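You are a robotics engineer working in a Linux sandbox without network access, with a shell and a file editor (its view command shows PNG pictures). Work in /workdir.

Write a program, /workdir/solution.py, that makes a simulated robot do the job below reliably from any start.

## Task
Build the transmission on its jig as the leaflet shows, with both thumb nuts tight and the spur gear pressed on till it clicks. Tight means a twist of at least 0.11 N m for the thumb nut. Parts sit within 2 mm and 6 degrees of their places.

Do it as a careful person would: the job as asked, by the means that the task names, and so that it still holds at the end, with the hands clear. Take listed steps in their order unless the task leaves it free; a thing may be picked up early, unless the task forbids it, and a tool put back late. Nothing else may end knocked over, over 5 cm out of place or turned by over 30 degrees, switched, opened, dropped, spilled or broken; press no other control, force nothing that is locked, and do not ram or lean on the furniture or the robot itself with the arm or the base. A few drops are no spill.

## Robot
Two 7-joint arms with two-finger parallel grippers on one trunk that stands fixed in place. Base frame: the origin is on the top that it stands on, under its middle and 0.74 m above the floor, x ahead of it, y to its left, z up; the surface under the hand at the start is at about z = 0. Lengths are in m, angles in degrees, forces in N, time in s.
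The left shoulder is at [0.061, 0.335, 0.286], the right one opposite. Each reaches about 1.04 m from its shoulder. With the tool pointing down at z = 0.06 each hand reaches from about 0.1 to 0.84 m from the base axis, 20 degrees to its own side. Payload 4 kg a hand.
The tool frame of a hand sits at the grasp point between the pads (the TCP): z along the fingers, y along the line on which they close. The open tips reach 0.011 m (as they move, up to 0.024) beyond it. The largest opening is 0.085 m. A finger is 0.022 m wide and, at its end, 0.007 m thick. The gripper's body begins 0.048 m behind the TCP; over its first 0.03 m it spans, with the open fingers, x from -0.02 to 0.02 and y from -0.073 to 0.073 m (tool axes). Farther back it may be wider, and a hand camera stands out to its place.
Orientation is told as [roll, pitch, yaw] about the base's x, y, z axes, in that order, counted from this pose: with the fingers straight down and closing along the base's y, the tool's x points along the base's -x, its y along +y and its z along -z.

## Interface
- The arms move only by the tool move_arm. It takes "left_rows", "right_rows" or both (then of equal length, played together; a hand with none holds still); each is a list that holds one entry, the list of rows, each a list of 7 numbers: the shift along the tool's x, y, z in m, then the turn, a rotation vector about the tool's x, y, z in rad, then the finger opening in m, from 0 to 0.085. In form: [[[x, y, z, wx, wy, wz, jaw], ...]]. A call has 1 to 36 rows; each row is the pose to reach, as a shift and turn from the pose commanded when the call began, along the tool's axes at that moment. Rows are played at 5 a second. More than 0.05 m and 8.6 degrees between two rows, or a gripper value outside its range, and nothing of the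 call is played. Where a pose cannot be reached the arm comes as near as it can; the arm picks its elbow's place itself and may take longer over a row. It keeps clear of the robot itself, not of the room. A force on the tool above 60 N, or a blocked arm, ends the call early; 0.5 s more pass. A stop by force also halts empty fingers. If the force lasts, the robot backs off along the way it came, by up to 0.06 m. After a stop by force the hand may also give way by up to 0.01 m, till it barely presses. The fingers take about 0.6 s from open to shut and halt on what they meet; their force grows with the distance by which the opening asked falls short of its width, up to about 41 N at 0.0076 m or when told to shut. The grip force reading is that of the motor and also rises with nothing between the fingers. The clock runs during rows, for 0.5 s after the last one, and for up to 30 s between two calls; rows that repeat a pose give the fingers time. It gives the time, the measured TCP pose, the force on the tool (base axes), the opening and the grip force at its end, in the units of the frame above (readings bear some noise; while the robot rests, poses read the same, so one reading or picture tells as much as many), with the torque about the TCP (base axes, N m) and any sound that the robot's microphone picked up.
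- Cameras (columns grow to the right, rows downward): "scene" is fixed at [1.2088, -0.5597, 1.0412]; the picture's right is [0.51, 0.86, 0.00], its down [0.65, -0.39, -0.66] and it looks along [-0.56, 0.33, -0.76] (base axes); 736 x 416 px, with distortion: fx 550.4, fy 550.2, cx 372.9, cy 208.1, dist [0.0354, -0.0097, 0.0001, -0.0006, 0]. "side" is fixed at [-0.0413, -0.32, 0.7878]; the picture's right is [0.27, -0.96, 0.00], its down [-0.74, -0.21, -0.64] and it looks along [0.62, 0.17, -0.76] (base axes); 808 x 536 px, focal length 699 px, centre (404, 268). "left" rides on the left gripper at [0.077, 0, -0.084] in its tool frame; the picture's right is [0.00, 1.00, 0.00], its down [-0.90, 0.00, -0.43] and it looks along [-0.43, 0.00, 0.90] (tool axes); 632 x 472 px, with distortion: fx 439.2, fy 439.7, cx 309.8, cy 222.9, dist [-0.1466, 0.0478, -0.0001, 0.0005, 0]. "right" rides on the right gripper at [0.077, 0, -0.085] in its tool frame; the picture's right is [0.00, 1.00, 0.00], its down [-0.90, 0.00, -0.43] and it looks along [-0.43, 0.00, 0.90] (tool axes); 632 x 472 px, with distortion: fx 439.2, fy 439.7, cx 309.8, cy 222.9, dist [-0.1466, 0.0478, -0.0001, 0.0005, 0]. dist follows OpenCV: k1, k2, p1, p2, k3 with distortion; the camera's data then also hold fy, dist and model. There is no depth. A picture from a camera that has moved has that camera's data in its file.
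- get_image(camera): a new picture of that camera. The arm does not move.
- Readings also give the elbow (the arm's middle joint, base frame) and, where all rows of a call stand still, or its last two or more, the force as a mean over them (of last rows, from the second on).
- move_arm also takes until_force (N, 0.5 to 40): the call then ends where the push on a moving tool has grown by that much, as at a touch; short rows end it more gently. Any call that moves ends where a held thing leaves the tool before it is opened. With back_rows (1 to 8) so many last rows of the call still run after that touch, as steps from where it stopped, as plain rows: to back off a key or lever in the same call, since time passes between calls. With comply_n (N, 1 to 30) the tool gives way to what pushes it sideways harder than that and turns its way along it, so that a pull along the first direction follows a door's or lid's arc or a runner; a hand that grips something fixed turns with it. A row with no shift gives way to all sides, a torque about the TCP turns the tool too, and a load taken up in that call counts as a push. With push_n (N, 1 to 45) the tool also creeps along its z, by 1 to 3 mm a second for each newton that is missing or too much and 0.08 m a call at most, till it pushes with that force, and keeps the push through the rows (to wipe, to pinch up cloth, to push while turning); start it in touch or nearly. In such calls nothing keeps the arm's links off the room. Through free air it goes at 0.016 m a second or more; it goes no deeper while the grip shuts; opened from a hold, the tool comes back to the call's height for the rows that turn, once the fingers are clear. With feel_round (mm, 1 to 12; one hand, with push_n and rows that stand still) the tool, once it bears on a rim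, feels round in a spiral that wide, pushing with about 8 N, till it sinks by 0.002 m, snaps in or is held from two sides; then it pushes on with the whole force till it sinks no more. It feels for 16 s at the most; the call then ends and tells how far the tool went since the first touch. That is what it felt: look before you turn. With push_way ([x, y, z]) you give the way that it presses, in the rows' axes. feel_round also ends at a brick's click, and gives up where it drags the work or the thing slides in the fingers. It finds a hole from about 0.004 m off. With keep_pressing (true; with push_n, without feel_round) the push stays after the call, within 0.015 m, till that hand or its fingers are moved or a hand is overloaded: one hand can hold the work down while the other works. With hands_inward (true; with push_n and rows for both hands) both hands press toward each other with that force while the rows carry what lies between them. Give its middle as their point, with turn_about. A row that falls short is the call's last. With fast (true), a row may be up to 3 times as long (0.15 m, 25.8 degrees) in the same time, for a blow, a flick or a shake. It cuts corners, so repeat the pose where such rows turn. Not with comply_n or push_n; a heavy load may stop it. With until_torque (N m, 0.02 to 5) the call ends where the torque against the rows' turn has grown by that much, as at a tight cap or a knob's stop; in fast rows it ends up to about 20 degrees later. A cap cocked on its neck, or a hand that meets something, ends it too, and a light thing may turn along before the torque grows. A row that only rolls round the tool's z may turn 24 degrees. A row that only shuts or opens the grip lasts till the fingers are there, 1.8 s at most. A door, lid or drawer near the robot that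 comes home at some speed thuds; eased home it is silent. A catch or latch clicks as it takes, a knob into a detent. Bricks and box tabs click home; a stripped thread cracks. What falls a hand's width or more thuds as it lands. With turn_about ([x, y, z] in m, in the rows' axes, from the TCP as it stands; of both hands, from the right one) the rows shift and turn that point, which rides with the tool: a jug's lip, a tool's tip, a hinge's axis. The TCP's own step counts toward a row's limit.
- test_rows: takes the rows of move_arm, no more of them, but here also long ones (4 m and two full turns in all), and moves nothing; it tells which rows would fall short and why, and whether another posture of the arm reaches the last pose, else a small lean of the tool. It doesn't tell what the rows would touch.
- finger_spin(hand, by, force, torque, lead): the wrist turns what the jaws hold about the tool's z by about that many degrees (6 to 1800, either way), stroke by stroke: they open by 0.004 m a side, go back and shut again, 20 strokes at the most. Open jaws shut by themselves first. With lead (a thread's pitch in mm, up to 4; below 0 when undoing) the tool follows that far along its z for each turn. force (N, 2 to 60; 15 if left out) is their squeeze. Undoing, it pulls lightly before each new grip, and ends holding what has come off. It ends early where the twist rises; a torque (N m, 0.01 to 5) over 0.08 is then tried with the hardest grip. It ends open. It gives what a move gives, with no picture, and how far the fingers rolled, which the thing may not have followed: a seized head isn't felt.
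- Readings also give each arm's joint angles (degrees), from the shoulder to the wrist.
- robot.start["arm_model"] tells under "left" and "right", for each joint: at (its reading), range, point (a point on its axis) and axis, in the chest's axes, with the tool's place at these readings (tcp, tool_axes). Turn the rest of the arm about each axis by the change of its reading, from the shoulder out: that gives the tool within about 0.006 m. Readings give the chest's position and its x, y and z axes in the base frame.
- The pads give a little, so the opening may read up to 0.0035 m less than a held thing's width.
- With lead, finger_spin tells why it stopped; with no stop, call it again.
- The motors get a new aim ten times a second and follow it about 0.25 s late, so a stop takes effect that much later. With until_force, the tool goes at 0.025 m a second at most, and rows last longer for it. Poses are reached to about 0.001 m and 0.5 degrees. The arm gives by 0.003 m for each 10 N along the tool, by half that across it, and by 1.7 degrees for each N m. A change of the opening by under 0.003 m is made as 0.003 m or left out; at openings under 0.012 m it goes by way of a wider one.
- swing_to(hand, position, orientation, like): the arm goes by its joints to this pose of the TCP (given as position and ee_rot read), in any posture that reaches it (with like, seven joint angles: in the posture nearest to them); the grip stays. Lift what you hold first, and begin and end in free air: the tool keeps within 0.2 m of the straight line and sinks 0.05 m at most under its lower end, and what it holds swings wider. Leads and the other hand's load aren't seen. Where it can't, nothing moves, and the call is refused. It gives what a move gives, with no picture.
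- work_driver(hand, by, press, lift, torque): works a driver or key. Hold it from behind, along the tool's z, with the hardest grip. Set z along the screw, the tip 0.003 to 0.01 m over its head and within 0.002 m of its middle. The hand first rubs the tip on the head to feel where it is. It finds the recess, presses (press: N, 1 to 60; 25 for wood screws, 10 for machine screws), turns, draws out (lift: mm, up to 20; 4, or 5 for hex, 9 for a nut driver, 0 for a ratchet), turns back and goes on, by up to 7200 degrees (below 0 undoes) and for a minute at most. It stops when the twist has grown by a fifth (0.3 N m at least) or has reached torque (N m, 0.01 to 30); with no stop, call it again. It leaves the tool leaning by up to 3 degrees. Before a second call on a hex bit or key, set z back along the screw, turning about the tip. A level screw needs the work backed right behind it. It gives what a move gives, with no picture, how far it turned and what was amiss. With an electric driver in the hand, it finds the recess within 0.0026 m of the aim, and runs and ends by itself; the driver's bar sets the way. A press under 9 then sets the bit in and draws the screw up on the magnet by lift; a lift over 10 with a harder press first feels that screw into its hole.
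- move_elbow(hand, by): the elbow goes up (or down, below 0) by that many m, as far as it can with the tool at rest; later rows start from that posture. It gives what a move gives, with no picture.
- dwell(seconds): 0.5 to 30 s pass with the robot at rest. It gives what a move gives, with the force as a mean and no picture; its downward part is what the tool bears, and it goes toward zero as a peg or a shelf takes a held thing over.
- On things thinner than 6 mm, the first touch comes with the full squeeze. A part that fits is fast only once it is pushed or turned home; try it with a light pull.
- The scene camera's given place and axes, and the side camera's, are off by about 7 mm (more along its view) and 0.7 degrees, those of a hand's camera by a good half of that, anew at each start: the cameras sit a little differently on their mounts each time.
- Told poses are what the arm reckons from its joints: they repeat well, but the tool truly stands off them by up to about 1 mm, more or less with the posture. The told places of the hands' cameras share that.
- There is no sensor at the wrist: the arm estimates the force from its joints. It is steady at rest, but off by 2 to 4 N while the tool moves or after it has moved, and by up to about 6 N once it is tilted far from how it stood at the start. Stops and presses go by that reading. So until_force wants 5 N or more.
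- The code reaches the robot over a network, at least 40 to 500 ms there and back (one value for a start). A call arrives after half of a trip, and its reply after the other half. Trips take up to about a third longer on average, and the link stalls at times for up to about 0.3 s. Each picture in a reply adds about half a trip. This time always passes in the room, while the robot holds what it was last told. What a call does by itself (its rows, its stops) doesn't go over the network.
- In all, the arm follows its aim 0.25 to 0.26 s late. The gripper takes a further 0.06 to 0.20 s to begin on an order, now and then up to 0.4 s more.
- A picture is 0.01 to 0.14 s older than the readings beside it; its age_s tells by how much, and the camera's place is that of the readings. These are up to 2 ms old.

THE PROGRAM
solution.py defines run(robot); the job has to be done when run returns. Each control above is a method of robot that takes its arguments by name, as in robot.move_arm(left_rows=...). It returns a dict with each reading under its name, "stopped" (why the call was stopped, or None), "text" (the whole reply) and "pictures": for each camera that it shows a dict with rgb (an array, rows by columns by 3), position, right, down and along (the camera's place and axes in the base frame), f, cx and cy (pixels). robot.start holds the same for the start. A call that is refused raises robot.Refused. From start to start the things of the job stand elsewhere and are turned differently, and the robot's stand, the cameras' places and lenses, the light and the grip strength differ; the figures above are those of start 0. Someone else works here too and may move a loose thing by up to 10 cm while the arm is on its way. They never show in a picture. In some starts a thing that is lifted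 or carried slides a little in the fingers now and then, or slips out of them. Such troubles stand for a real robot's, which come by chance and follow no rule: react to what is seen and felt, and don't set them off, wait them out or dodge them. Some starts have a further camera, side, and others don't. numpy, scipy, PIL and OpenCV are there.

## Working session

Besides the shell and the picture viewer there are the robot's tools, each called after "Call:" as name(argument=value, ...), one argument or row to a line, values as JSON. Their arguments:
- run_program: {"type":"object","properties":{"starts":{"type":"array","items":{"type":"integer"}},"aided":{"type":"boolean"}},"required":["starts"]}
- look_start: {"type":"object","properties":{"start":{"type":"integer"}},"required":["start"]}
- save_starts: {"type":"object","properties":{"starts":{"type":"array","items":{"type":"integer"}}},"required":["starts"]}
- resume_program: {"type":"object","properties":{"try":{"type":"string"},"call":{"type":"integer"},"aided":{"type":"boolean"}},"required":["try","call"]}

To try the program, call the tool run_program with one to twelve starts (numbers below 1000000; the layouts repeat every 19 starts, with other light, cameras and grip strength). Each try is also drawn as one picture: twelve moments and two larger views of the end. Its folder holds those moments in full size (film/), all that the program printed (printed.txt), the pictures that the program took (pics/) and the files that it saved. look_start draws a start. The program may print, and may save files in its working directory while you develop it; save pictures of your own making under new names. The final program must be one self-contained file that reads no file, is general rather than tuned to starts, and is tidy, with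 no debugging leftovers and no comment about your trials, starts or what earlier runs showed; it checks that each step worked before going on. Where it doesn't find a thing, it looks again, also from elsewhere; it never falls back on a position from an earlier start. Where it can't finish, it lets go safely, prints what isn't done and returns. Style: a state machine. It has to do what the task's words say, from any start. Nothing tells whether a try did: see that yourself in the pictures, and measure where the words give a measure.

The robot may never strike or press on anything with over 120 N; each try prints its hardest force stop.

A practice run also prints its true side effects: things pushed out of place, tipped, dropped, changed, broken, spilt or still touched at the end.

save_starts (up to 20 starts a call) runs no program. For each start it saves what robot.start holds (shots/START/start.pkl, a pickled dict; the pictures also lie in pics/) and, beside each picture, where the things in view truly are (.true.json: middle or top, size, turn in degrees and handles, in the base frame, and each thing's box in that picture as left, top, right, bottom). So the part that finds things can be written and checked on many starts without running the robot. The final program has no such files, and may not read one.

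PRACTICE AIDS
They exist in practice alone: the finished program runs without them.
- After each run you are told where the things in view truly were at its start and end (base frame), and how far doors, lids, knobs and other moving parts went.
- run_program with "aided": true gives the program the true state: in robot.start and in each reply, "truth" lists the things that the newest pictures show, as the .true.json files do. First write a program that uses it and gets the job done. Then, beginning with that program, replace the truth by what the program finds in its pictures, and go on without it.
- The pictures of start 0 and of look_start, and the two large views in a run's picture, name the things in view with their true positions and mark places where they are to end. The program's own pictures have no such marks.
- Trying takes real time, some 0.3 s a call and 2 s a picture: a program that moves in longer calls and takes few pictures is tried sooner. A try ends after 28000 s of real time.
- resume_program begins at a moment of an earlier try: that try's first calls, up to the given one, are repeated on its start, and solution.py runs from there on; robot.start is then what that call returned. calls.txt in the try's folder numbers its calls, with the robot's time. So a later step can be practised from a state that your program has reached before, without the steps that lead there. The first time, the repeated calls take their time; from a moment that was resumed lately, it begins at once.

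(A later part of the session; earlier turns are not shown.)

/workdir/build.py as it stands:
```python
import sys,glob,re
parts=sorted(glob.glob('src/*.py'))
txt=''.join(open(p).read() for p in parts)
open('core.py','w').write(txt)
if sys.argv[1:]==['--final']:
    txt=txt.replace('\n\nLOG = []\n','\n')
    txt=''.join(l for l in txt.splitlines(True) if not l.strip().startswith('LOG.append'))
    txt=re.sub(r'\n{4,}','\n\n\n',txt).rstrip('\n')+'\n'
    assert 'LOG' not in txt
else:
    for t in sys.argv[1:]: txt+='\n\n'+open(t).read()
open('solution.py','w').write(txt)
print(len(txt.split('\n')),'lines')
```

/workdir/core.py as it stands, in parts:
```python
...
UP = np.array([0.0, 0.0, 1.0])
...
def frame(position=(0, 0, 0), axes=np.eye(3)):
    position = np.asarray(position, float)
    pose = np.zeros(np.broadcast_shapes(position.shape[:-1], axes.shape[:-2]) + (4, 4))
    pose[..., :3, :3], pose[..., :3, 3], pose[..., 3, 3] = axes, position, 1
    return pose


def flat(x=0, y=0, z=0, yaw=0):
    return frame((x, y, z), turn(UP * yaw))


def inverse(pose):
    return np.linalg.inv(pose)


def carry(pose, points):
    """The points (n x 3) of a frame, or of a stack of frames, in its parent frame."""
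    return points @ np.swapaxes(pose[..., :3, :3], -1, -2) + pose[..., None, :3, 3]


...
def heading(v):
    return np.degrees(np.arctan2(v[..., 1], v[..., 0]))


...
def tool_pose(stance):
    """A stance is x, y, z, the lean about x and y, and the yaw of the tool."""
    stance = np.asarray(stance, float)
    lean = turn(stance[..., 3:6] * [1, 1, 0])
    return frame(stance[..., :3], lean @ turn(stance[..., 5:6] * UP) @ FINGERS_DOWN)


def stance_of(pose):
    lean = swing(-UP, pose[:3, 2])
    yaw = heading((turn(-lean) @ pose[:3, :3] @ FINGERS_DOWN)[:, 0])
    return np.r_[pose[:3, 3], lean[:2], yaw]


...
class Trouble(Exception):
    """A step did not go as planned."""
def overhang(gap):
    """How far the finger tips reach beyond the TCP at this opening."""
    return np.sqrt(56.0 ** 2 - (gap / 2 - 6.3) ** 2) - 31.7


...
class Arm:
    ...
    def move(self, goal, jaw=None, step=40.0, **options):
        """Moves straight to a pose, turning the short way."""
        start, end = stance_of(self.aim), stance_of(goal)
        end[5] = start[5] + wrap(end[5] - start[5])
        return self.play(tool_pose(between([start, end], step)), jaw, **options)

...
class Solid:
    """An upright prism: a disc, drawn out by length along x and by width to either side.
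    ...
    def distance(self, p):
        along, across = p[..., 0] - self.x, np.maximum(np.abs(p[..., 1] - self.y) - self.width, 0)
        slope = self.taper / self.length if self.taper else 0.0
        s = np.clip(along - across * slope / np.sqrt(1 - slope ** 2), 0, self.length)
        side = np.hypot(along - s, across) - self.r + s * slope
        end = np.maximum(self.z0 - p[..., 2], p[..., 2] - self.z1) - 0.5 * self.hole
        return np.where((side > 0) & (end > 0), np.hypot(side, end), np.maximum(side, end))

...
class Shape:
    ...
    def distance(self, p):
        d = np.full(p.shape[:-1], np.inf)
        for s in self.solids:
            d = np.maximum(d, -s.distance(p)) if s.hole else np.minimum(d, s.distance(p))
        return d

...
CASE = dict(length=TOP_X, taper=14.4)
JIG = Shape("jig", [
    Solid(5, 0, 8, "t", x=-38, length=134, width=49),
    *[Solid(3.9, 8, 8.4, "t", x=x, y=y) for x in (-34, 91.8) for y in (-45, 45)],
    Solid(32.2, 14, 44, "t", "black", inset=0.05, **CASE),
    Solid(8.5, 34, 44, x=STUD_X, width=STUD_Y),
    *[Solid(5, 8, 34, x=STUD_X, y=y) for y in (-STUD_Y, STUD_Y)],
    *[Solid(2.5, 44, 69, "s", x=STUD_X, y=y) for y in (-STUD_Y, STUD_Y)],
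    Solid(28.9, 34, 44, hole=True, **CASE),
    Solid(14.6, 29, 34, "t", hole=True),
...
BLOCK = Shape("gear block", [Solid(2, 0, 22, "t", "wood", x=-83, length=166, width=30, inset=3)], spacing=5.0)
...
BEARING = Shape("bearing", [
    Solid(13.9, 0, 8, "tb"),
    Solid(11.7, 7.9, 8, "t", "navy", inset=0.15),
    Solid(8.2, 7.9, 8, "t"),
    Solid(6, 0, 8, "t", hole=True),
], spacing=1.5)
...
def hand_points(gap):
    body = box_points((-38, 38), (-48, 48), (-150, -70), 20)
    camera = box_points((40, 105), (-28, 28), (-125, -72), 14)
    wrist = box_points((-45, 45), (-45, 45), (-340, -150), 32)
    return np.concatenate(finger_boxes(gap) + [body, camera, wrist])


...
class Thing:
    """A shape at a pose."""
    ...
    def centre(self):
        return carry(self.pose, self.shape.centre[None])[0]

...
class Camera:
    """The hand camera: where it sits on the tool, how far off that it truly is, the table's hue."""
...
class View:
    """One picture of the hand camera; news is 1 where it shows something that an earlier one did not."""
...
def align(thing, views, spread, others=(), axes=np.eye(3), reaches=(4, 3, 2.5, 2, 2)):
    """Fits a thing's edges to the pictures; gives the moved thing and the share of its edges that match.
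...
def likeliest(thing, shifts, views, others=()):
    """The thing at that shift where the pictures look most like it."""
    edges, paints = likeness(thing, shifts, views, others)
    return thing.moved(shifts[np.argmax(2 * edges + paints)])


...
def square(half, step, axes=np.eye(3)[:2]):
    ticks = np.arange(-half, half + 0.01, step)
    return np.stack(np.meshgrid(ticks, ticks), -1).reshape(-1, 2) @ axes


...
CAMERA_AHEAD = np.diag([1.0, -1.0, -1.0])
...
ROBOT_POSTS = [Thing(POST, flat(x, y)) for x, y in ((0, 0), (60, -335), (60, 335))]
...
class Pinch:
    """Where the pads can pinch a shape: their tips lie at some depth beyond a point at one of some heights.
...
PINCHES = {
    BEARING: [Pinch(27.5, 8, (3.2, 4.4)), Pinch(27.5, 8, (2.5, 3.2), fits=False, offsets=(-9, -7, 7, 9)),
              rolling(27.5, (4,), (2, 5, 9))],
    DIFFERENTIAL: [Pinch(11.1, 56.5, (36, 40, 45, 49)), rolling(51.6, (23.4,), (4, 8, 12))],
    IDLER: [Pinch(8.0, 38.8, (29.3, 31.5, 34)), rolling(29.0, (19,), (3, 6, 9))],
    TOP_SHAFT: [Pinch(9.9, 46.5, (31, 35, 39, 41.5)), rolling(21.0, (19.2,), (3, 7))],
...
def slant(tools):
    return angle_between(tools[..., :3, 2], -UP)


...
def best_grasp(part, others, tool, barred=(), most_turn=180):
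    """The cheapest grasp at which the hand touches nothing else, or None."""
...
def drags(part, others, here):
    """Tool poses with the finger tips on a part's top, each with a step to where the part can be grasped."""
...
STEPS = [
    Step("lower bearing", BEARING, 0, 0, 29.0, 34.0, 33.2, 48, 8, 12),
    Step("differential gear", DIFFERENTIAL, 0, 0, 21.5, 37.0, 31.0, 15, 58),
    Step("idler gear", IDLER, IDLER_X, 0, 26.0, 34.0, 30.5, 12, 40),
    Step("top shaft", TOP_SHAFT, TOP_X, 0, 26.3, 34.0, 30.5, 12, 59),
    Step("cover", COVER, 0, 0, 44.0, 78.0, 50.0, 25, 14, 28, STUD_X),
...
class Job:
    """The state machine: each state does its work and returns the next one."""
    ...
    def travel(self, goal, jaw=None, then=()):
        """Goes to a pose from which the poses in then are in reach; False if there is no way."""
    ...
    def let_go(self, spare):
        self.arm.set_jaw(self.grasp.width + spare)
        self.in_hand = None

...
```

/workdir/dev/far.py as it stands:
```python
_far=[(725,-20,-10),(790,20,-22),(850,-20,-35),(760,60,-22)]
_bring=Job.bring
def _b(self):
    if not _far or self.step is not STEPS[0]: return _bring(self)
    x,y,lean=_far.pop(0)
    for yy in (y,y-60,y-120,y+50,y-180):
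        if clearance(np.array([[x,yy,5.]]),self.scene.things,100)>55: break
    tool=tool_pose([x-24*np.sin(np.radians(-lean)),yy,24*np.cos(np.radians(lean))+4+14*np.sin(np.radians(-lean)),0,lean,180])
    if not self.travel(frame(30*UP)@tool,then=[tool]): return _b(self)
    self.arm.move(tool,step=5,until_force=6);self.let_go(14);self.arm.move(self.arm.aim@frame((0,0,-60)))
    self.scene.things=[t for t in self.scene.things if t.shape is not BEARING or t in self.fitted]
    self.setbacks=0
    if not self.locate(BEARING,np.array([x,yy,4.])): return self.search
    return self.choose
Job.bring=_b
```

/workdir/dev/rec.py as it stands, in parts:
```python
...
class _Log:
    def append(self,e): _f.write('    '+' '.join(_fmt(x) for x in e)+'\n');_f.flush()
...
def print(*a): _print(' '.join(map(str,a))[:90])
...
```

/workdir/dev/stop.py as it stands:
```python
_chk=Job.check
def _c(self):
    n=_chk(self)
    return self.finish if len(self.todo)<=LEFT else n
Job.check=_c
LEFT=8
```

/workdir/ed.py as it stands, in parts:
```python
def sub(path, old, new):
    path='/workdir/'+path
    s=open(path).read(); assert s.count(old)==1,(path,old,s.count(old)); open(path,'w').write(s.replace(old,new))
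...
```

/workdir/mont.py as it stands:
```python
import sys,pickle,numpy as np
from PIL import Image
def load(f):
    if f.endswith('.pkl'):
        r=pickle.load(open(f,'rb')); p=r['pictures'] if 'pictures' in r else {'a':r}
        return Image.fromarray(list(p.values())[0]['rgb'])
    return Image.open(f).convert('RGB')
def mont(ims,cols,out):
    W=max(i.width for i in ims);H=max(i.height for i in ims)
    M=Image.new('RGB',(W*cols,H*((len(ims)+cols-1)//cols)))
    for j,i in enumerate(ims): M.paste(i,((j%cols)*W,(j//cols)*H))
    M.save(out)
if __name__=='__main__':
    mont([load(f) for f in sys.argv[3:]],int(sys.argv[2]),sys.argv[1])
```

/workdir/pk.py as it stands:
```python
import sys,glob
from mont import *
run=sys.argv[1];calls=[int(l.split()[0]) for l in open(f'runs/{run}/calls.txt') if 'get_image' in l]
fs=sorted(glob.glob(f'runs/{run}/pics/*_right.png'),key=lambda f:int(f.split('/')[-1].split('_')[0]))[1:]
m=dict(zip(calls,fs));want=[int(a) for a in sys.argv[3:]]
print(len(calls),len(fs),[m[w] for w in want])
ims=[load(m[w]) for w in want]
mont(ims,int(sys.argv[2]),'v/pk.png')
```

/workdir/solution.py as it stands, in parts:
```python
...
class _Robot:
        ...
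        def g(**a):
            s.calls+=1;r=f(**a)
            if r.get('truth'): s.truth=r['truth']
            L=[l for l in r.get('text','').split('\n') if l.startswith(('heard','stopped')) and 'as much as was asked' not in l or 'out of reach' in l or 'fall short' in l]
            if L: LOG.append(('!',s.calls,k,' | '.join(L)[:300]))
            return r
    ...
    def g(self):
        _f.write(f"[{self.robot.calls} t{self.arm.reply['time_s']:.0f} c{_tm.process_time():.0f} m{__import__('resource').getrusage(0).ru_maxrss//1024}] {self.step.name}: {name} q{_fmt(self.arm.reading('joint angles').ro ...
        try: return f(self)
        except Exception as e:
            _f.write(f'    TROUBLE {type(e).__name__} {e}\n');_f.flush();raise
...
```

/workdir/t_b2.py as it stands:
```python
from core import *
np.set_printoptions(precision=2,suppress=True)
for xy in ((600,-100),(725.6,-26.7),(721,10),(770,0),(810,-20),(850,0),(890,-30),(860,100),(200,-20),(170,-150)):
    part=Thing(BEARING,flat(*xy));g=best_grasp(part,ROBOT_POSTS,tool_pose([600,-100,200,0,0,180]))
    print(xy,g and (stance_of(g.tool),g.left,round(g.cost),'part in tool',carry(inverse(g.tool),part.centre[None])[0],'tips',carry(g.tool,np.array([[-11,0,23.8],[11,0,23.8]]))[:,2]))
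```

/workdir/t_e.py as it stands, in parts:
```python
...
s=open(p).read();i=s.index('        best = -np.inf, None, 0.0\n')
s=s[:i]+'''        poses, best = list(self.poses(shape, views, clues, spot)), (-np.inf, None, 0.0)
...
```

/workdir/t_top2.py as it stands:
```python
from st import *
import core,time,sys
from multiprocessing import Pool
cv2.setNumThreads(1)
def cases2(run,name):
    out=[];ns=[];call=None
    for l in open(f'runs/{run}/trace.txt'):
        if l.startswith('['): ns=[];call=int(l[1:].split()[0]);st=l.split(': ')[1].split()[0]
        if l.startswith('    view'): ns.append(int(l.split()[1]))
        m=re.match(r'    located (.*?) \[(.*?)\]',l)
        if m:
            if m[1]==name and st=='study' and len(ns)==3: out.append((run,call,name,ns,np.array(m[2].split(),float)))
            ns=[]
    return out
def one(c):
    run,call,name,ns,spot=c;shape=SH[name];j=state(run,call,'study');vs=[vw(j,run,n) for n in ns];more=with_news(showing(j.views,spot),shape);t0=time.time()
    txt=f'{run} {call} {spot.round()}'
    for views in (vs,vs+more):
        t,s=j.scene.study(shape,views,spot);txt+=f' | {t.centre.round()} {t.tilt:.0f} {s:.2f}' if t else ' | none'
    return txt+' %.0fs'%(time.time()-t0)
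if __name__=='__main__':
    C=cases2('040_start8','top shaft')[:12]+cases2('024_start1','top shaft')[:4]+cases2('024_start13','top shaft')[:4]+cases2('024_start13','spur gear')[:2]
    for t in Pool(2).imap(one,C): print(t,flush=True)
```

Call:
run_program(
  starts=[134,2,7,12],
)

```text
start 134: the program ran to its end; ended at 409 s after 283 calls; force stops 0; side effects: none; picture: runs/046_start134/film.png
truly, at the start (base frame, m): differential gear middle [0.437, -0.116, 0.029], turned -24.0 degrees; idler gear middle [0.369, -0.206, 0.02], turned -132.0 degrees; top shaft middle [0.447, 0.038, 0.03], turned -103.0 degrees; large ball bearing middle [0.732, -0.114, 0.004], turned -68.0 degrees; large ball bearing middle [0.393, 0.065, 0.004], turned 151.0 degrees; gear cover middle [0.527, -0.237, 0.01], turned -29.0 degrees; thumb nut middle [0.615, 0.025, 0.007], turned -145.0 degrees; thumb nut middle [0.514, 0.03, 0.007], turned 144.0 degrees; spur gear middle [0.821, -0.161, 0.008], turned -8.0 degrees; leaflet middle [0.451, 0.217, 0.133], turned 5.0 degrees; gear block middle [0.35, -0.025, 0.011], turned 0.0 degrees
truly, at the end (base frame, m): differential gear middle [0.437, -0.116, 0.029], turned -24.0 degrees; idler gear middle [0.369, -0.206, 0.02], turned -132.0 degrees; top shaft middle [0.447, 0.038, 0.03], turned -103.0 degrees; large ball bearing middle [0.732, -0.114, 0.004], turned -68.0 degrees; large ball bearing middle [0.514, -0.07, 0.033], turned 97.0 degrees; gear cover middle [0.527, -0.237, 0.01], turned -29.0 degrees; thumb nut middle [0.615, 0.025, 0.007], turned -145.0 degrees; thumb nut middle [0.514, 0.03, 0.007], turned 144.0 degrees; spur gear middle [0.821, -0.161, 0.008], turned -8.0 degrees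; gear block middle [0.35, -0.025, 0.011], turned 0.0 degrees; leaflet middle [0.451, 0.217, 0.133], turned 5.0 degrees
Not done: differential gear, idler gear, top shaft, cover, first thumb nut, second thumb n

start 2: the program ran to its end; ended at 478 s after 295 calls; force stops 0; side effects: none; picture: runs/046_start2/film.png
truly, at the start (base frame, m): differential gear middle [0.337, -0.13, 0.029], turned 31.0 degrees; idler gear middle [0.438, -0.184, 0.02], turned -161.0 degrees; top shaft middle [0.242, -0.079, 0.03], turned -154.0 degrees; large ball bearing middle [0.501, 0.038, 0.004], turned 102.0 degrees; large ball bearing middle [0.554, 0.083, 0.004], turned -79.0 degrees; gear cover middle [0.772, -0.148, 0.01], turned -41.0 degrees; thumb nut middle [0.582, -0.197, 0.007], turned 18.0 degrees; thumb nut middle [0.651, -0.057, 0.007], turned 130.0 degrees; spur gear middle [0.856, 0.092, 0.008], turned -45.0 degrees; leaflet middle [0.573, 0.232, 0.133], turned -1.0 degrees; gear block middle [0.35, -0.025, 0.011], turned 0.0 degrees
truly, at the end (base frame, m): differential gear middle [0.337, -0.13, 0.029], turned 31.0 degrees; idler gear middle [0.438, -0.184, 0.02], turned -161.0 degrees; top shaft middle [0.242, -0.079, 0.03], turned -154.0 degrees; large ball bearing middle [0.514, -0.07, 0.033], turned 173.0 degrees; large ball bearing middle [0.554, 0.083, 0.004], turned -79.0 degrees; gear cover middle [0.772, -0.148, 0.01], turned -41.0 degrees; thumb nut middle [0.582, -0.197, 0.007], turned 18.0 degrees; thumb nut middle [0.651, -0.057, 0.007], turned 130.0 degrees; spur gear middle [0.856, 0.092, 0.008], turned -45.0 degrees; gear block middle [0.35, -0.025, 0.011], turned 0.0 degrees; leaflet middle [0.573,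 0.232, 0.133], turned -1.0 degrees
Not done: differential gear, idler gear, top shaft, cover, first thumb nut, second thumb n

start 7: the program ran to its end; ended at 396 s after 287 calls; force stops 0; side effects: none; picture: runs/046_start7/film.png
truly, at the start (base frame, m): differential gear middle [0.307, -0.197, 0.029], turned 105.0 degrees; idler gear middle [0.379, -0.138, 0.02], turned -45.0 degrees; top shaft middle [0.303, -0.108, 0.03], turned 2.0 degrees; large ball bearing middle [0.628, -0.18, 0.004], turned -125.0 degrees; large ball bearing middle [0.685, -0.054, 0.004], turned -60.0 degrees; gear cover middle [0.762, -0.224, 0.01], turned -10.0 degrees; thumb nut middle [0.467, 0.017, 0.007], turned -97.0 degrees; thumb nut middle [0.4, -0.111, 0.007], turned -163.0 degrees; spur gear middle [0.501, -0.208, 0.008], turned 23.0 degrees; gear block middle [0.35, -0.025, 0.011], turned 0.0 degrees; leaflet middle [0.59, 0.192, 0.133], turned -2.0 degrees
truly, at the end (base frame, m): differential gear middle [0.307, -0.197, 0.029], turned 105.0 degrees; idler gear middle [0.379, -0.138, 0.02], turned -45.0 degrees; top shaft middle [0.303, -0.108, 0.03], turned 2.0 degrees; large ball bearing middle [0.514, -0.07, 0.033], turned -33.0 degrees; large ball bearing middle [0.685, -0.054, 0.004], turned -60.0 degrees; gear cover middle [0.762, -0.224, 0.01], turned -10.0 degrees; thumb nut middle [0.467, 0.017, 0.007], turned -97.0 degrees; thumb nut middle [0.4, -0.111, 0.007], turned -163.0 degrees; spur gear middle [0.501, -0.208, 0.008], turned 23.0 degrees; gear block middle [0.35, -0.025, 0.011], turned 0.0 degrees; leaflet middle [0.59, 0.192, 0.133], turned -2.0 degrees
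Not done: differential gear, idler gear, top shaft, cover, first thumb nut, second thumb n

start 12: the program ran to its end; ended at 530 s after 348 calls; force stops 0; side effects: none; picture: runs/046_start12/film.png
truly, at the start (base frame, m): differential gear middle [0.239, -0.093, 0.029], turned 6.0 degrees; idler gear middle [0.361, -0.098, 0.02], turned -75.0 degrees; top shaft middle [0.32, 0.047, 0.03], turned -55.0 degrees; large ball bearing middle [0.549, -0.179, 0.004], turned 173.0 degrees; large ball bearing middle [0.553, 0.047, 0.004], turned 97.0 degrees; gear cover middle [0.705, -0.162, 0.01], turned -89.0 degrees; thumb nut middle [0.409, 0.075, 0.007], turned 92.0 degrees; thumb nut middle [0.782, 0.041, 0.007], turned -102.0 degrees; spur gear middle [0.705, 0.02, 0.008], turned -151.0 degrees; leaflet middle [0.471, 0.217, 0.133], turned 6.0 degrees; gear block middle [0.365, -0.003, 0.011], turned -7.0 degrees
truly, at the end (base frame, m): differential gear middle [0.239, -0.093, 0.029], turned 6.0 degrees; idler gear middle [0.361, -0.098, 0.02], turned -75.0 degrees; top shaft middle [0.32, 0.047, 0.03], turned -55.0 degrees; large ball bearing middle [0.793, -0.063, 0.004], turned 25.0 degrees; large ball bearing middle [0.514, -0.07, 0.033], turned -58.0 degrees; gear cover middle [0.705, -0.162, 0.01], turned -89.0 degrees; thumb nut middle [0.409, 0.075, 0.007], turned 92.0 degrees; thumb nut middle [0.782, 0.041, 0.007], turned -102.0 degrees; spur gear middle [0.705, 0.02, 0.008], turned -151.0 degrees; gear block middle [0.365, -0.003, 0.011], turned -7.0 degrees; leaflet middle [0.471, 0.217, 0.133], turned 6.0 degrees
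lower bearing: not in the fingers, which read 0.0 mm
Not done: differential gear, idler gear, top shaft, cover, first thumb nut, second thumb n
```

```bash
cd /workdir; for f in runs/046_*/trace.txt; do echo $f; grep -E '^\[|grasp|TROUBLE|stood|located|!' $f | sed 's/ q\[.*//; s/ c[0-9]* m[0-9]*//; s/lower bearing: //; s/  */ /g' | awk '/^ grasp/{g=$0} /pick/{print g} /TROUBLE|stood|!/{print}' | cut -c1-130; done
```

```text
runs/046_start12/trace.txt
 grasp [ 548. -179. 27. -0. -0. 75.] 27.50 43.50 -1 0.47
 grasp [ 737. -214. 34. 26. 6. -176.] 27.50 35.50 15 113.03
 stood [ 631. -274. 30. 24. -29. -140.] [ 0.04 0.2 -1.32] 15.00
 grasp [ 638. -268. 27. 0. -0. -140.] 27.50 43.50 -1 1.53
 grasp [790. -42. 28. 2. -20. 6.] 27.50 43.50 0 63.40
 stood [ 614. -220. 28. -7. -19. -20.] [-0.42 0.09 0.21] 0.00
 grasp [ 614. -220. 27. 0. -0. -26.] 27.50 43.50 -1 0.83
 grasp [ 852. -20. 28. 16. -23. -145.] 27.50 43.50 0 69.09
 stood [ 611. -222. 28. 18. -22. -140.] [ 0.26 -0.11 0.12] 0.00
 grasp [ 614. -220. 27. 0. -0. -140.] 27.50 43.50 -1 1.12
 grasp [759. -65. 28. 9. -5. 59.] 27.50 43.50 0 58.30
 ! 224 move_arm stopped in row 1 (right hand): the held thing left the tool; the commanded pose is now the measured one
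 TROUBLE Trouble not in the fingers, which read 0.0 mm
 ! 229 move_elbow right hand out of reach, approached as far as the arm can: row 1
 grasp [553. 47. 27. -0. -0. -25.] 27.50 43.50 -1 0.63
runs/046_start134/trace.txt
 grasp [392. 63. 27. -0. -0. 105.] 27.50 43.50 -1 1.08
 grasp [724. -19. 27. 9. -4. 66.] 27.50 43.50 0 55.50
 stood [687. -26. 27. 10. -2. 80.] [-0.11 0.41 -0.14] 0.00
 grasp [686. -28. 27. 0. -0. 80.] 27.50 43.50 -1 0.40
 grasp [789. 19. 28. 2. -20. 7.] 27.50 43.50 0 62.97
 stood [684. -4. 29. -7. -19. -20.] [ 0.19 0.22 -0.11] 0.00
 grasp [679. -3. 27. 0. -0. -5.] 27.50 43.50 -1 8.00
 grasp [841. -22. 28. 4. -28. 9.] 27.50 43.50 0 66.62
 stood [683. -27. 28. -10. -26. -20.] [ 0.24 -0.02 -0.04] 0.00
 grasp [686. -28. 27. 0. -0. -19.] 27.50 43.50 -1 1.12
 grasp [ 761. 61. 28. 12. -16. -142.] 27.50 43.50 0 60.87
 stood [ 686. -3. 28. 13. -15. -140.] [ 0.1 -0.43 0.22] 0.00
 grasp [ 681. -8. 27. 0. -0. -140.] 27.50 43.50 -1 7.81
runs/046_start2/trace.txt
 grasp [ 500. 38. 27. -0. -0. -165.] 27.50 43.50 -1 0.64
 grasp [725. -18. 27. 10. -3. 72.] 27.50 43.50 0 55.68
 stood [ 663. -169. 27. 10. -2. 80.] [-0.04 0.41 0.04] 0.00
 grasp [ 662. -172. 27. 0. -0. 80.] 27.50 43.50 -1 0.41
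 grasp [790. 19. 28. 3. -20. 9.] 27.50 43.50 0 62.41
 stood [ 663. -172. 29. -0. -20. -0.] [-0.25 0.32 -0.11] 0.00
 grasp [ 662. -172. 27. 0. -0. -15.] 27.50 43.50 -1 1.00
 grasp [846. -20. 28. 2. -28. 4.] 27.50 43.50 0 66.43
 stood [ 659. -174. 28. 18. -21. 40.] [ 0.12 -0.22 -0.23] 0.00
 grasp [ 662. -172. 27. 0. -0. 70.] 27.50 43.50 -1 1.63
 grasp [ 761. 60. 28. 6. -19. -163.] 27.50 43.50 0 61.25
 stood [ 662. -172. 28. 7. -19. -160.] [ 0.35 -0.54 0.15] 0.00
 grasp [ 662. -172. 27. 0. -0. -160.] 27.50 43.50 -1 0.80
runs/046_start7/trace.txt
 grasp [ 629. -181. 27. -0. -0. 75.] 27.50 43.50 -1 0.46
 grasp [726. 30. 27. 1. -10. 6.] 27.50 43.50 0 58.07
 stood [682. -4. 28. -0. -10. 0.] [ 0.36 -0.07 -0.06] 0.00
 grasp [679. -4. 27. 0. -0. -1.] 27.50 43.50 -1 7.41
 grasp [783. 22. 28. 1. -20. 3.] 27.50 43.50 0 62.21
 stood [687. -4. 28. 0. -20. 0.] [-0.07 0.13 -0.14] 0.00
 grasp [679. -4. 27. 0. -0. 0.] 27.50 43.50 -1 7.80
 grasp [841. -19. 28. -0. -28. -0.] 27.50 43.50 0 66.30
 stood [683. -2. 28. -10. -26. -20.] [ 0.29 -0.17 -0.5 ] 0.00
 grasp [679. -3. 27. 0. -0. -5.] 27.50 43.50 -1 8.26
 grasp [755. -1. 28. 19. -6. 71.] 27.50 43.50 0 60.99
 stood [685. -4. 28. 19. -3. 80.] [ 0.38 0.02 -0.06] 0.00
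 grasp [679. -4. 27. 0. -0. 4.] 27.50 43.50 -1 10.13
```

```bash
cd /workdir; grep -n -B14 -A8 '! 224' runs/046_start12/trace.txt | cut -c1-150; python3 - <<'E'
import re,pickle
from mont import *
L=open('/workdir/runs/046_start12/trace.txt').read().split('\n');i=[k for k,l in enumerate(L) if '! 224' in l][0]
n=[int(l.split()[1]) for l in L[:i] if l.startswith('    view')][-1]
mont([Image.fromarray(pickle.load(open(f'/workdir/runs/046_start12/v{k:03d}.pkl','rb'))['pic']['rgb']).crop((160,130,460,400)).resize((600,540)) for k in (n-1,n)],2,'/workdir/v/pk.png')
E
```

```text
149-    pose [761.41 -61.49   4.02] 0.00 0.94 0.61 0.20 4.35
150-    pose [761.31 -61.66   4.12] 1.00 0.94 0.60 -0.00 4.15
151-    pose [761.46 -61.6    4.02] 0.00 0.94 0.61 0.20 4.35
152-    pose [761.38 -61.61   4.2 ] 0.43 0.94 0.61 -0.00 4.16
153-    pose [761.45 -61.53   4.02] 0.00 0.93 0.61 0.20 4.35
154-    pose [761.22 -61.75  10.07] 76.79 0.41 0.48 -0.31 1.43
155-    pose [761.28 -61.89  13.71] 90.02 0.29 0.36 -0.05 1.15
156-    located bearing [760. -60.  15.] [761.46 -61.6    4.02] 0.00 (0.94)
157-[217 t340 c37 m295] lower bearing: choose q[  26.   60.   24.   52.  -32.   60. -102.]
158-    grasp [759. -65.  28.   9.  -5.  59.] 27.50 43.50 0 58.30
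159-[219 t344 c37 m295] lower bearing: inspect q[  24.   69.   28.   33.  -34.   76. -129.]
160-    view 35
161-    seen [ 0.    0.07 -0.  ] 0.01 0.93
162-[221 t346 c37 m295] lower bearing: pick q[  24.   68.   28.   33.  -34.   76. -129.]
163:    ! 224 move_arm stopped in row 1 (right hand): the held thing left the tool; the commanded pose is now the measured one
164-    view 36
165-    TROUBLE Trouble not in the fingers, which read 0.0 mm
166-[226 t353 c37 m295] lower bearing: recover q[  24.   73.   27.   33.  -34.   71. -129.]
167-    ! 229 move_elbow right hand out of reach, approached as far as the arm can: row 1
168-[229 t358 c37 m295] lower bearing: search q[  22.   69.   28.   20.  -33.   86. -134.]
169-    view 37
170-    view 38
171-    view 39
```

View /workdir/v/pk.png

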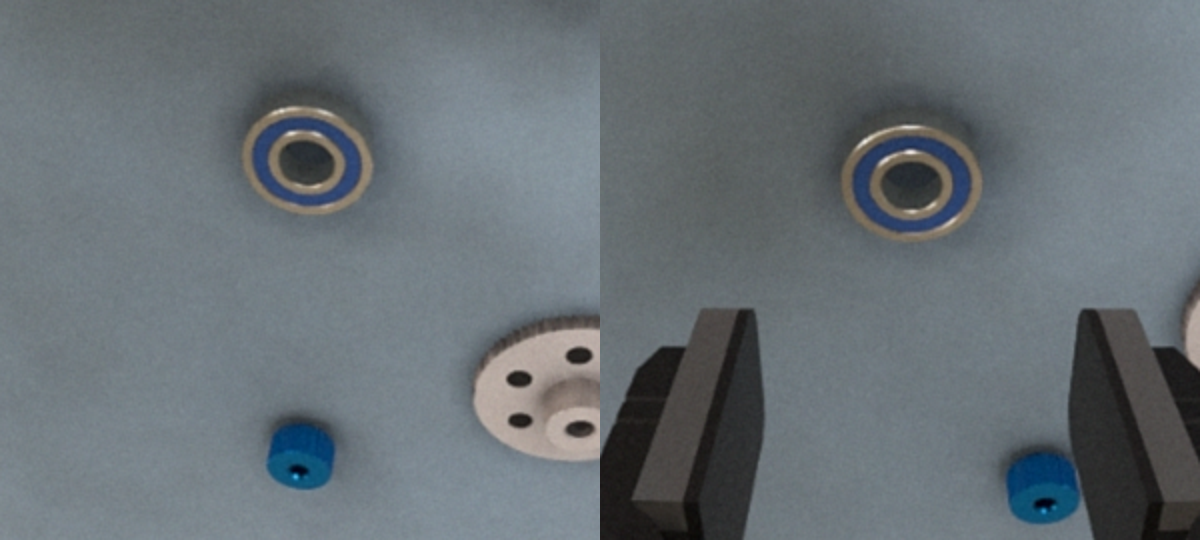

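```bash
cd /workdir; python3 - <<'E'
import re,pickle
from mont import *
from core import *
np.set_printoptions(precision=2,suppress=True)
d=pickle.load(open(f'/workdir/runs/046_start12/v036.pkl','rb'));print(stance_of(d['tool']),d['part'][1][:3,3],(inverse(d['tool'])@d['part'][1])[:3,3])
ims=[Image.fromarray(d['pic']['rgb'])]
# part-in-tool x of all leaning picks as seen in the gripped picture
import glob
for run in ('046_start12','046_start2','046_start7','046_start134'):
    for f in sorted(glob.glob(f'runs/{run}/v*.pkl')):
        e=pickle.load(open(f,'rb'))
        if e['state']=='pick' and slant(e['tool'])>5 and e['gap']>5:
            cam=Camera.__new__(Camera);cam.error,cam.on_tool,cam.table_hue=e['error'],e['on_tool'],e['hue'];v=View(cam,e['pic'],e['tool'],e['gap'])
            t=Thing(BEARING,e['part'][1]);s,m=align(likeliest(t,square(4,0.5),[v]),[v],[2,2,0.3,1,1,0.01])
            print(run,round(slant(e['tool'])),round(e['gap'],1),carry(inverse(e['tool']),t.centre[None])[0],carry(inverse(e['tool']),s.centre[None])[0],round(m,2))
            if len(ims)<2: ims.append(Image.fromarray(e['pic']['rgb']))
mont(ims,2,'/workdir/v/pk.png')
E
```

```text
[759.8  -65.3   29.4    8.53  -5.42  58.68] [761.35 -61.51   0.02] [ 1.17  0.74 29.64]
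046_start12 26 27.5 [-6.7   0.1  22.98] [-6.02  0.13 22.77] 0.9
046_start12 20 27.5 [ 8.25  0.18 22.31] [ 8.23  0.16 22.49] 1.0
046_start12 28 27.5 [-8.36 -0.06 22.94] [-8.15 -0.08 23.26] 0.92
046_start2 10 27.4 [ 7.04  0.09 22.58] [ 7.02  0.2  22.68] 1.0
046_start2 20 27.7 [ 9.38 -0.06 22.89] [ 9.39  0.2  23.  ] 1.0
046_start2 28 27.7 [ 8.18  0.15 22.75] [ 7.54  0.27 23.3 ] 0.95
046_start2 20 27.7 [-8.67 -0.22 22.34] [-8.53 -0.05 22.46] 0.98
046_start7 10 27.5 [-0.02  0.2  24.55] [ 0.29 -0.5  24.59] 0.99
046_start7 20 27.3 [ 8.85  0.66 22.04] [ 7.32 -0.44 22.58] 1.0
046_start7 28 26.8 [ 8.29  0.53 23.01] [ 6.49 -0.52 23.79] 0.95
046_start7 20 27.3 [ 7.88  0.61 23.16] [ 6.94 -0.6  23.51] 1.0
046_start134 10 27.8 [ 6.57 -0.19 22.34] [ 6.31  0.3  22.47] 1.0
046_start134 20 27.4 [ 7.01 -0.11 23.85] [ 6.6   0.42 24.13] 0.99
046_start134 28 26.6 [ 8.45  0.59 22.96] [ 8.24  0.31 23.29] 0.96
046_start134 20 27.8 [-8.66 -0.43 22.26] [-8.41  0.01 22.32] 0.92
```

View /workdir/v/pk.png

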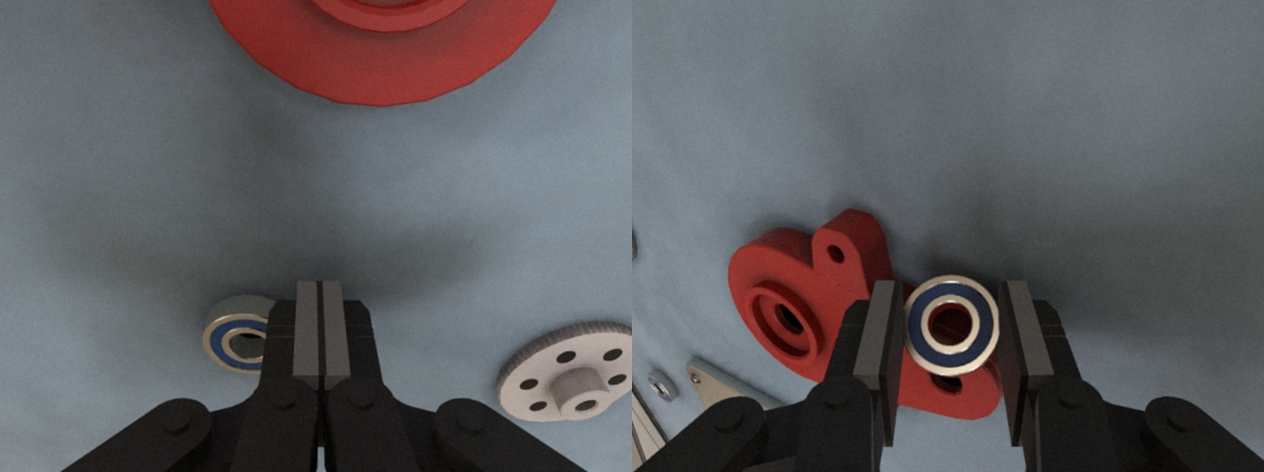

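```bash
cd /workdir; python3 - <<'E'
from ed import *
sub('src/f_plan.py','Pinch(27.5, 8, (3.2, 4.4)), Pinch','Pinch(27.5, 8, (3.2,)), Pinch')
E
python3 build.py >/dev/null; OMP_NUM_THREADS=1 python3 t_b2.py | sed 's/array//g; s/np.int64//' | cut -c1-200 | head -4
cat > t_b4.py <<'E'
from core import *
np.set_printoptions(precision=1,suppress=True)
jig=Thing(JIG,flat(514,-70));blk=Thing(BLOCK,flat(350,-25))
for p in ((350,-25,22),(600,-110,8),(560,-115,8),(490,-112,8),(530,-70,34),(514,-70,34),(450,-70,0),(560,-140,0),(350,-75,0)):
    part=Thing(BEARING,flat(*p));g=best_grasp(part,[jig,blk]+ROBOT_POSTS,tool_pose([600,-100,200,0,0,180]))
    print(p,g and (stance_of(g.tool),g.left,round(g.cost),carry(inverse(g.tool),part.centre[None])[0]))
E
OMP_NUM_THREADS=1 python3 t_b4.py | sed 's/array//g; s/np.int64//'; python3 build.py --final; awk 'length>120' solution.py | wc -l
```

```text
(600, -100) (([ 600., -100.,   27.,    0.,   -0.,  180.]), (-1), 0, 'part in tool', ([ 0.11, -0.01, 23.  ]), 'tips', ([3.2, 3.2]))
(725.6, -26.7) (([728.36, -26.7 ,  27.16,   0.  , -10.  , 180.  ]), (0), 56, 'part in tool', ([-6.63, -0.01, 22.34]), 'tips', ([1.81, 5.63]))
(721, 10) (([723.76,  10.  ,  27.16,   0.  , -10.  , 180.  ]), (0), 56, 'part in tool', ([-6.63, -0.01, 22.34]), 'tips', ([1.81, 5.63]))
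(770, 0) (([770.32,   0.  ,  27.94,   0.  , -20.  , 180.  ]), (0), 61, 'part in tool', ([-8.39, -0.01, 22.43]), 'tips', ([1.82, 9.34]))
(350, -25, 22) (([350., -25.,  49.,   0.,  -0., 180.]), (-1), 20, ([ 0.1, -0. , 23. ]))
(600, -110, 8) (([ 600., -110.,   35.,    0.,   -0.,  150.]), (-1), 21, ([ 0.1, -0.1, 23. ]))
(560, -115, 8) (([ 564.5, -122.8,   34.3,    0. ,   -0. ,  120. ]), (0), 99, ([-9. , -0.1, 22.3]))
(490, -112, 8) (([ 490., -112.,   35.,    0.,   -0., -120.]), (-1), 22, ([ 0.1,  0.1, 23. ]))
(530, -70, 34) None
(514, -70, 34) None
(450, -70, 0) (([443.9, -66.5,  27. ,   0. ,  -0. , 150. ]), (-1), 20, ([ 7.1, -0.1, 23. ]))
(560, -140, 0) (([ 560., -140.,   27.,    0.,   -0.,  -90.]), (-1), 10, ([ 0. ,  0.1, 23. ]))
(350, -75, 0) (([350., -75.,  27.,   0.,  -0., -90.]), (-1), 10, ([ 0. ,  0.1, 23. ]))
1814 lines
0
```

```bash
cd /workdir; grep -E 'grasp|drag|located' runs/041_start16/trace.txt | cut -c1-130 | head; cat > t_b5.py <<'E'
from core import *
import core,sys
np.set_printoptions(precision=1,suppress=True)
if len(sys.argv)>1: PINCHES[BEARING][0].heights=(3.2,4.4)
jig=Thing(JIG,flat(514,-70));blk=Thing(BLOCK,flat(350,-25));here=tool_pose([600,-100,200,0,0,180])
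for p in ((524,-70,34),(535,-70,34),(545,-70,34),(545,-64,34),(560,-70,34),(578,-70,34),(520,-60,34),(503,-70,34)):
    part=Thing(BEARING,flat(*p));o=[jig,blk]+ROBOT_POSTS;g=best_grasp(part,o,here)
    d=None if g else next(drags(part,o,here),None)
    print(p,g and (stance_of(g.tool),g.left,round(g.cost)),d and d[1])
E
export OMP_NUM_THREADS=1; python3 t_b5.py | sed 's/array//g; s/np.int64//'; echo; python3 t_b5.py old | sed 's/array//g; s/np.int64//'
```

```text
[103 t132 c2 m126] lower bearing: drag q[ -1.  47. -63. 105.  66.  59.  69.]
    drag [504. -71.  66.   0.  -0. -30.] [20.  0.  0.]
    located bearing [524.12 -70.83  44.  ] [514.15 -69.73  34.8 ] 1.96 (0.93)
(524, -70, 34) None None
(535, -70, 34) None None
(545, -70, 34) None None
(545, -64, 34) None None
(560, -70, 34) None None
(578, -70, 34) None None
(520, -60, 34) None None
(503, -70, 34) None None

(524, -70, 34) (([ 524. ,  -70. ,   62.2,    0. ,   -0. , -105. ]), (-1), 53) None
(535, -70, 34) (([ 535. ,  -70. ,   62.2,    0. ,   -0. , -105. ]), (-1), 53) None
(545, -70, 34) (([545. , -70. ,  62.2,   0. ,  -0. , -90. ]), (-1), 54) None
(545, -64, 34) (([ 545. ,  -64. ,   62.2,    0. ,   -0. , -105. ]), (-1), 53) None
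(560, -70, 34) (([560. , -70. ,  62.2,   0. ,  -0. , -90. ]), (-1), 54) None
(578, -70, 34) None [-20.   0.   0.]
(520, -60, 34) (([ 518.2,  -66.8,   62.2,    0. ,   -0. , -105. ]), (-1), 60) None
(503, -70, 34) None [20.  0.  0.]
```

```bash
cd /workdir; cat > t_b6.py <<'E'
from core import *
np.set_printoptions(precision=1,suppress=True)
jig=Thing(JIG,flat(514,-70))
for h in (3.2,3.6,4.0,4.4):
  for jaw in (35.5,30.1):
    best=[]
    for yaw in range(0,360,15):
        tool=flat(535,-70,34+h+overhang(27.5),yaw)@frame(axes=CAMERA_AHEAD);P=hand_points(jaw);d=jig.distance(carry(tool,P));best.append((d.min().round(2),yaw,tuple(P[d.argmin()].round(1)),tuple(carry(tool,P)[d.argmin()].round(1))))
    print(h,jaw,str(max(best)).replace('np.float64',''))
E
python3 t_b6.py
```

```text
3.2 35.5 ((1.49), 285, ((-11.0), (-17.8), (15.5)), ((549.3), (-54.8), (45.5)))
3.2 30.1 ((0.99), 285, ((-11.0), (-15.0), (16.0)), ((546.7), (-55.5), (45.0)))
3.6 35.5 ((1.89), 285, ((-11.0), (-17.8), (15.5)), ((549.3), (-54.8), (45.9)))
3.6 30.1 ((1.39), 285, ((-11.0), (-15.0), (16.0)), ((546.7), (-55.5), (45.4)))
4.0 35.5 ((2.01), 285, ((-11.0), (-17.8), (19.3)), ((549.3), (-54.8), (42.5)))
4.0 30.1 ((1.79), 285, ((-11.0), (-15.0), (16.0)), ((546.7), (-55.5), (45.8)))
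4.4 35.5 ((1.61), 285, ((-11.0), (-17.8), (19.3)), ((549.3), (-54.8), (42.9)))
4.4 30.1 ((2.11), 285, ((-11.0), (-15.0), (19.8)), ((546.7), (-55.5), (42.4)))
```

```bash
cd /workdir; python3 - <<'E'
from ed import *
sub('src/c_shapes.py','Solid(28.9, 34, 44, hole=True, **CASE)','Solid(28.9, 34, 70, hole=True, **CASE)')
E
python3 build.py >/dev/null; export OMP_NUM_THREADS=1; python3 t_b5.py | sed 's/array//g; s/np.int64//'; python3 t_b4.py | sed 's/array//g; s/np.int64//' | sed -n 5,6p; cat t_hyp.py | head -30; cat t_hyp3.py; python3 - <<'E'
from core import *
print(len(JIG.points),len(JIG.spots))
E
```

```text
(524, -70, 34) (([524., -70.,  61.,   0.,  -0., -90.]), (-1), 18) None
(535, -70, 34) (([535., -70.,  61.,   0.,  -0., -90.]), (-1), 18) None
(545, -70, 34) (([545., -70.,  61.,   0.,  -0., -90.]), (-1), 18) None
(545, -64, 34) (([ 545.,  -64.,   61.,    0.,   -0., -105.]), (-1), 18) None
(560, -70, 34) (([560., -70.,  61.,   0.,  -0., -90.]), (-1), 44) None
(578, -70, 34) None [-20.   0.   0.]
(520, -60, 34) (([520., -67.,  61.,   0.,  -0., -90.]), (-1), 30) None
(503, -70, 34) None [20.  0.  0.]
(530, -70, 34) (([530., -70.,  61.,   0.,  -0., -90.]), (-1), 18, ([ 0. ,  0.1, 23. ]))
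(514, -70, 34) (([514., -70.,  61.,   0.,  -0., 180.]), (-1), 53, ([ 0.1, -0. , 23. ]))
# collects all pose hypotheses of recorded fall cases -> /tmp/hyp.pkl
from fall import *
from multiprocessing import Pool
cv2.setNumThreads(1)
def allcases():
    out=[];C=cases()
    for k,(run,shape,c,ns) in enumerate(C):
        if k not in (4,5,6,7,8,9,10,11,12,53,59): out.append((run,shape.name,ns,None,c))
    seen={}
    for r in sorted(glob.glob('runs/02[34]_*')):
        ns=[]
        for l in open(r+'/trace.txt'):
            if l.startswith('['): ns=[]
            if l.startswith('    view'): ns.append(int(l.split()[1]))
            m=re.match(r'    located (.*?) \[(.*?)\]',l)
            if m:
                spot=np.array(m[2].split(),float);key=(r,m[1],tuple((spot[:2]/40).round()))
                if len(ns)==3 and key not in seen: seen[key]=1;out.append((r[5:],m[1],ns,spot,None))
                ns=[]
    out.append(('034_start107','thumb nut',[60,61,62],np.array([678,-68,15.]),dict(centre=[.6802,-.0698,.0065],tilt=180)))
    return out
def one(case):
    run,name,ns,spot,c=case;shape=SH[name];views=[load(run,n) for n in ns]
    if isinstance(c,dict): t=c
    else:
        ts=[t for t in views[-1].d['truth'] if t['name']==NAMES[shape]]
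        ref=spot if c is None else c
        t=min(ts,key=lambda t:np.linalg.norm(np.array(t['centre'])*1000-ref)) if ts else None
        if t is None or np.linalg.norm((np.array(t['centre'])*1000-ref)[:2])>30: return None
    ct=np.array(t['centre'])*1000
from fall import *
src=open('t_hyp2.py').read();exec(src[:src.index("print('old'")])
print(len(R),*ev(lambda h,n:h['sure']+h['filled']+h['likely']+3*h['edge']*h['count']/n,True))
380 94
```

```bash
cd /workdir; export OMP_NUM_THREADS=1; time python3 t_hyp.py 2>&1 | tail -3 | cut -c1-200; python3 t_hyp3.py | tail -8 | cut -c1-200; python3 t_top2.py 2>&1 | tail -5 | cut -c1-200
```

```text
113
99
14 021_start16 thumb nut 160 got 180 [-0.6  8.2 -3.5] sure 0.90 f 0.98 margin 0.53 <<<
15 021_start16 thumb nut 160 got 180 [-0.5  8.4 -3.5] sure 0.92 f 0.98 margin 0.63 <<<
72 024_start13 top shaft 42 got 168 [-4.1 -7.9 -6.1] sure 0.32 f -0.00 margin 9.00 <<<
99 [14, 15, 72] {'beari': [1.18, 1.23, 1.55], 'idler': [0.28, 0.39, 0.41], 'diffe': [0.54, 0.75, 0.75], 'top s': [1.2, 1.23, 1.41], 'cover': [0.92, 0.94, 1.08], 'thumb': [0.29, 0.34, 0.36], 'spur ': [
024_start13 610 [454. 256.  15.] | [483. 261.  10.] 90 0.15 | [483. 261.  10.] 90 0.15 9s
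024_start13 610 [454. 236.  15.] | [473. 258.  10.] 90 0.07 | [473. 258.  10.] 90 0.07 9s
024_start13 610 [574. -32.  23.] | [565. -41.  26.] 168 0.00 | [569. -33.  33.] 42 0.76 24s
024_start13 708 [ 570. -220.   15.] | [ 569. -219.   30.] 0 0.81 | [ 568. -219.   30.] 0 0.81 11s
024_start13 1197 [ 630. -104.   15.] | [ 615. -102.   16.] 0 0.95 | [ 615. -102.   16.] 0 0.95 18s
real	4m49.344s
user	9m17.515s
sys	0m0.346s
```

```bash
cd /workdir; cat > dev/far2.py <<'E'
_far=[(32,3),(45,0),(20,-5)]
_bring=Job.bring
def _b(self):
    if not _far or self.step is not STEPS[0]: return _bring(self)
    x,y=_far.pop(0)
    self.in_hand = self.in_hand @ flat(yaw=heading(inverse(self.in_hand)[:3, 0]))
    for sp in (90,-90):
        tool=self.work@flat(x,y,34.6,sp)@inverse(self.in_hand)
        if self.travel(frame(50*UP)@tool,then=[tool]): break
    self.arm.move(tool,step=5,until_force=6);self.let_go(6);self.setbacks=0
    raise Trouble('left in the case')
Job.bring=_b
E
python3 build.py dev/far2.py dev/rec.py dev/stop.py
```

```text
1942 lines
```

Call:
run_program(
  starts=[2,7],
)

```text
start 2: the program ran to its end; ended at 503 s after 315 calls; force stops 0; side effects: none; picture: runs/047_start2/film.png
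truly, at the start (base frame, m): differential gear middle [0.337, -0.13, 0.029], turned 31.0 degrees; idler gear middle [0.438, -0.184, 0.02], turned -161.0 degrees; top shaft middle [0.242, -0.079, 0.03], turned -154.0 degrees; large ball bearing middle [0.501, 0.038, 0.004], turned 102.0 degrees; large ball bearing middle [0.554, 0.083, 0.004], turned -79.0 degrees; gear cover middle [0.772, -0.148, 0.01], turned -41.0 degrees; thumb nut middle [0.582, -0.197, 0.007], turned 18.0 degrees; thumb nut middle [0.651, -0.057, 0.007], turned 130.0 degrees; spur gear middle [0.856, 0.092, 0.008], turned -45.0 degrees; leaflet middle [0.573, 0.232, 0.133], turned -1.0 degrees; gear block middle [0.35, -0.025, 0.011], turned 0.0 degrees
truly, at the end (base frame, m): differential gear middle [0.337, -0.13, 0.029], turned 31.0 degrees; idler gear middle [0.438, -0.184, 0.02], turned -161.0 degrees; top shaft middle [0.242, -0.079, 0.03], turned -154.0 degrees; large ball bearing middle [0.514, -0.07, 0.033], turned -86.0 degrees; large ball bearing middle [0.554, 0.083, 0.004], turned -79.0 degrees; gear cover middle [0.772, -0.148, 0.01], turned -41.0 degrees; thumb nut middle [0.582, -0.197, 0.007], turned 18.0 degrees; thumb nut middle [0.651, -0.057, 0.007], turned 130.0 degrees; spur gear middle [0.856, 0.092, 0.008], turned -45.0 degrees; gear block middle [0.35, -0.025, 0.011], turned 0.0 degrees; leaflet middle [0.573, 0.232, 0.133], turned -1.0 degrees
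lower bearing: left in the case
lower bearing: left in the case
lower bearing: left in the case
Not done: differential gear, idler gear, top shaft, cover, first thumb nut, second thumb n

start 7: the program ran to its end; ended at 368 s after 283 calls; force stops 0; side effects: none; picture: runs/047_start7/film.png
truly, at the start (base frame, m): differential gear middle [0.307, -0.197, 0.029], turned 105.0 degrees; idler gear middle [0.379, -0.138, 0.02], turned -45.0 degrees; top shaft middle [0.303, -0.108, 0.03], turned 2.0 degrees; large ball bearing middle [0.628, -0.18, 0.004], turned -125.0 degrees; large ball bearing middle [0.685, -0.054, 0.004], turned -60.0 degrees; gear cover middle [0.762, -0.224, 0.01], turned -10.0 degrees; thumb nut middle [0.467, 0.017, 0.007], turned -97.0 degrees; thumb nut middle [0.4, -0.111, 0.007], turned -163.0 degrees; spur gear middle [0.501, -0.208, 0.008], turned 23.0 degrees; gear block middle [0.35, -0.025, 0.011], turned 0.0 degrees; leaflet middle [0.59, 0.192, 0.133], turned -2.0 degrees
truly, at the end (base frame, m): differential gear middle [0.307, -0.197, 0.029], turned 105.0 degrees; idler gear middle [0.379, -0.138, 0.02], turned -45.0 degrees; top shaft middle [0.303, -0.108, 0.03], turned 2.0 degrees; large ball bearing middle [0.514, -0.07, 0.033], turned -39.0 degrees; large ball bearing middle [0.685, -0.054, 0.004], turned -60.0 degrees; gear cover middle [0.762, -0.224, 0.01], turned -10.0 degrees; thumb nut middle [0.467, 0.017, 0.007], turned -97.0 degrees; thumb nut middle [0.4, -0.111, 0.007], turned -163.0 degrees; spur gear middle [0.501, -0.208, 0.008], turned 23.0 degrees; gear block middle [0.35, -0.025, 0.011], turned 0.0 degrees; leaflet middle [0.59, 0.192, 0.133], turned -2.0 degrees
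lower bearing: left in the case
lower bearing: left in the case
lower bearing: left in the case
Not done: differential gear, idler gear, top shaft, cover, first thumb nut, second thumb n
```

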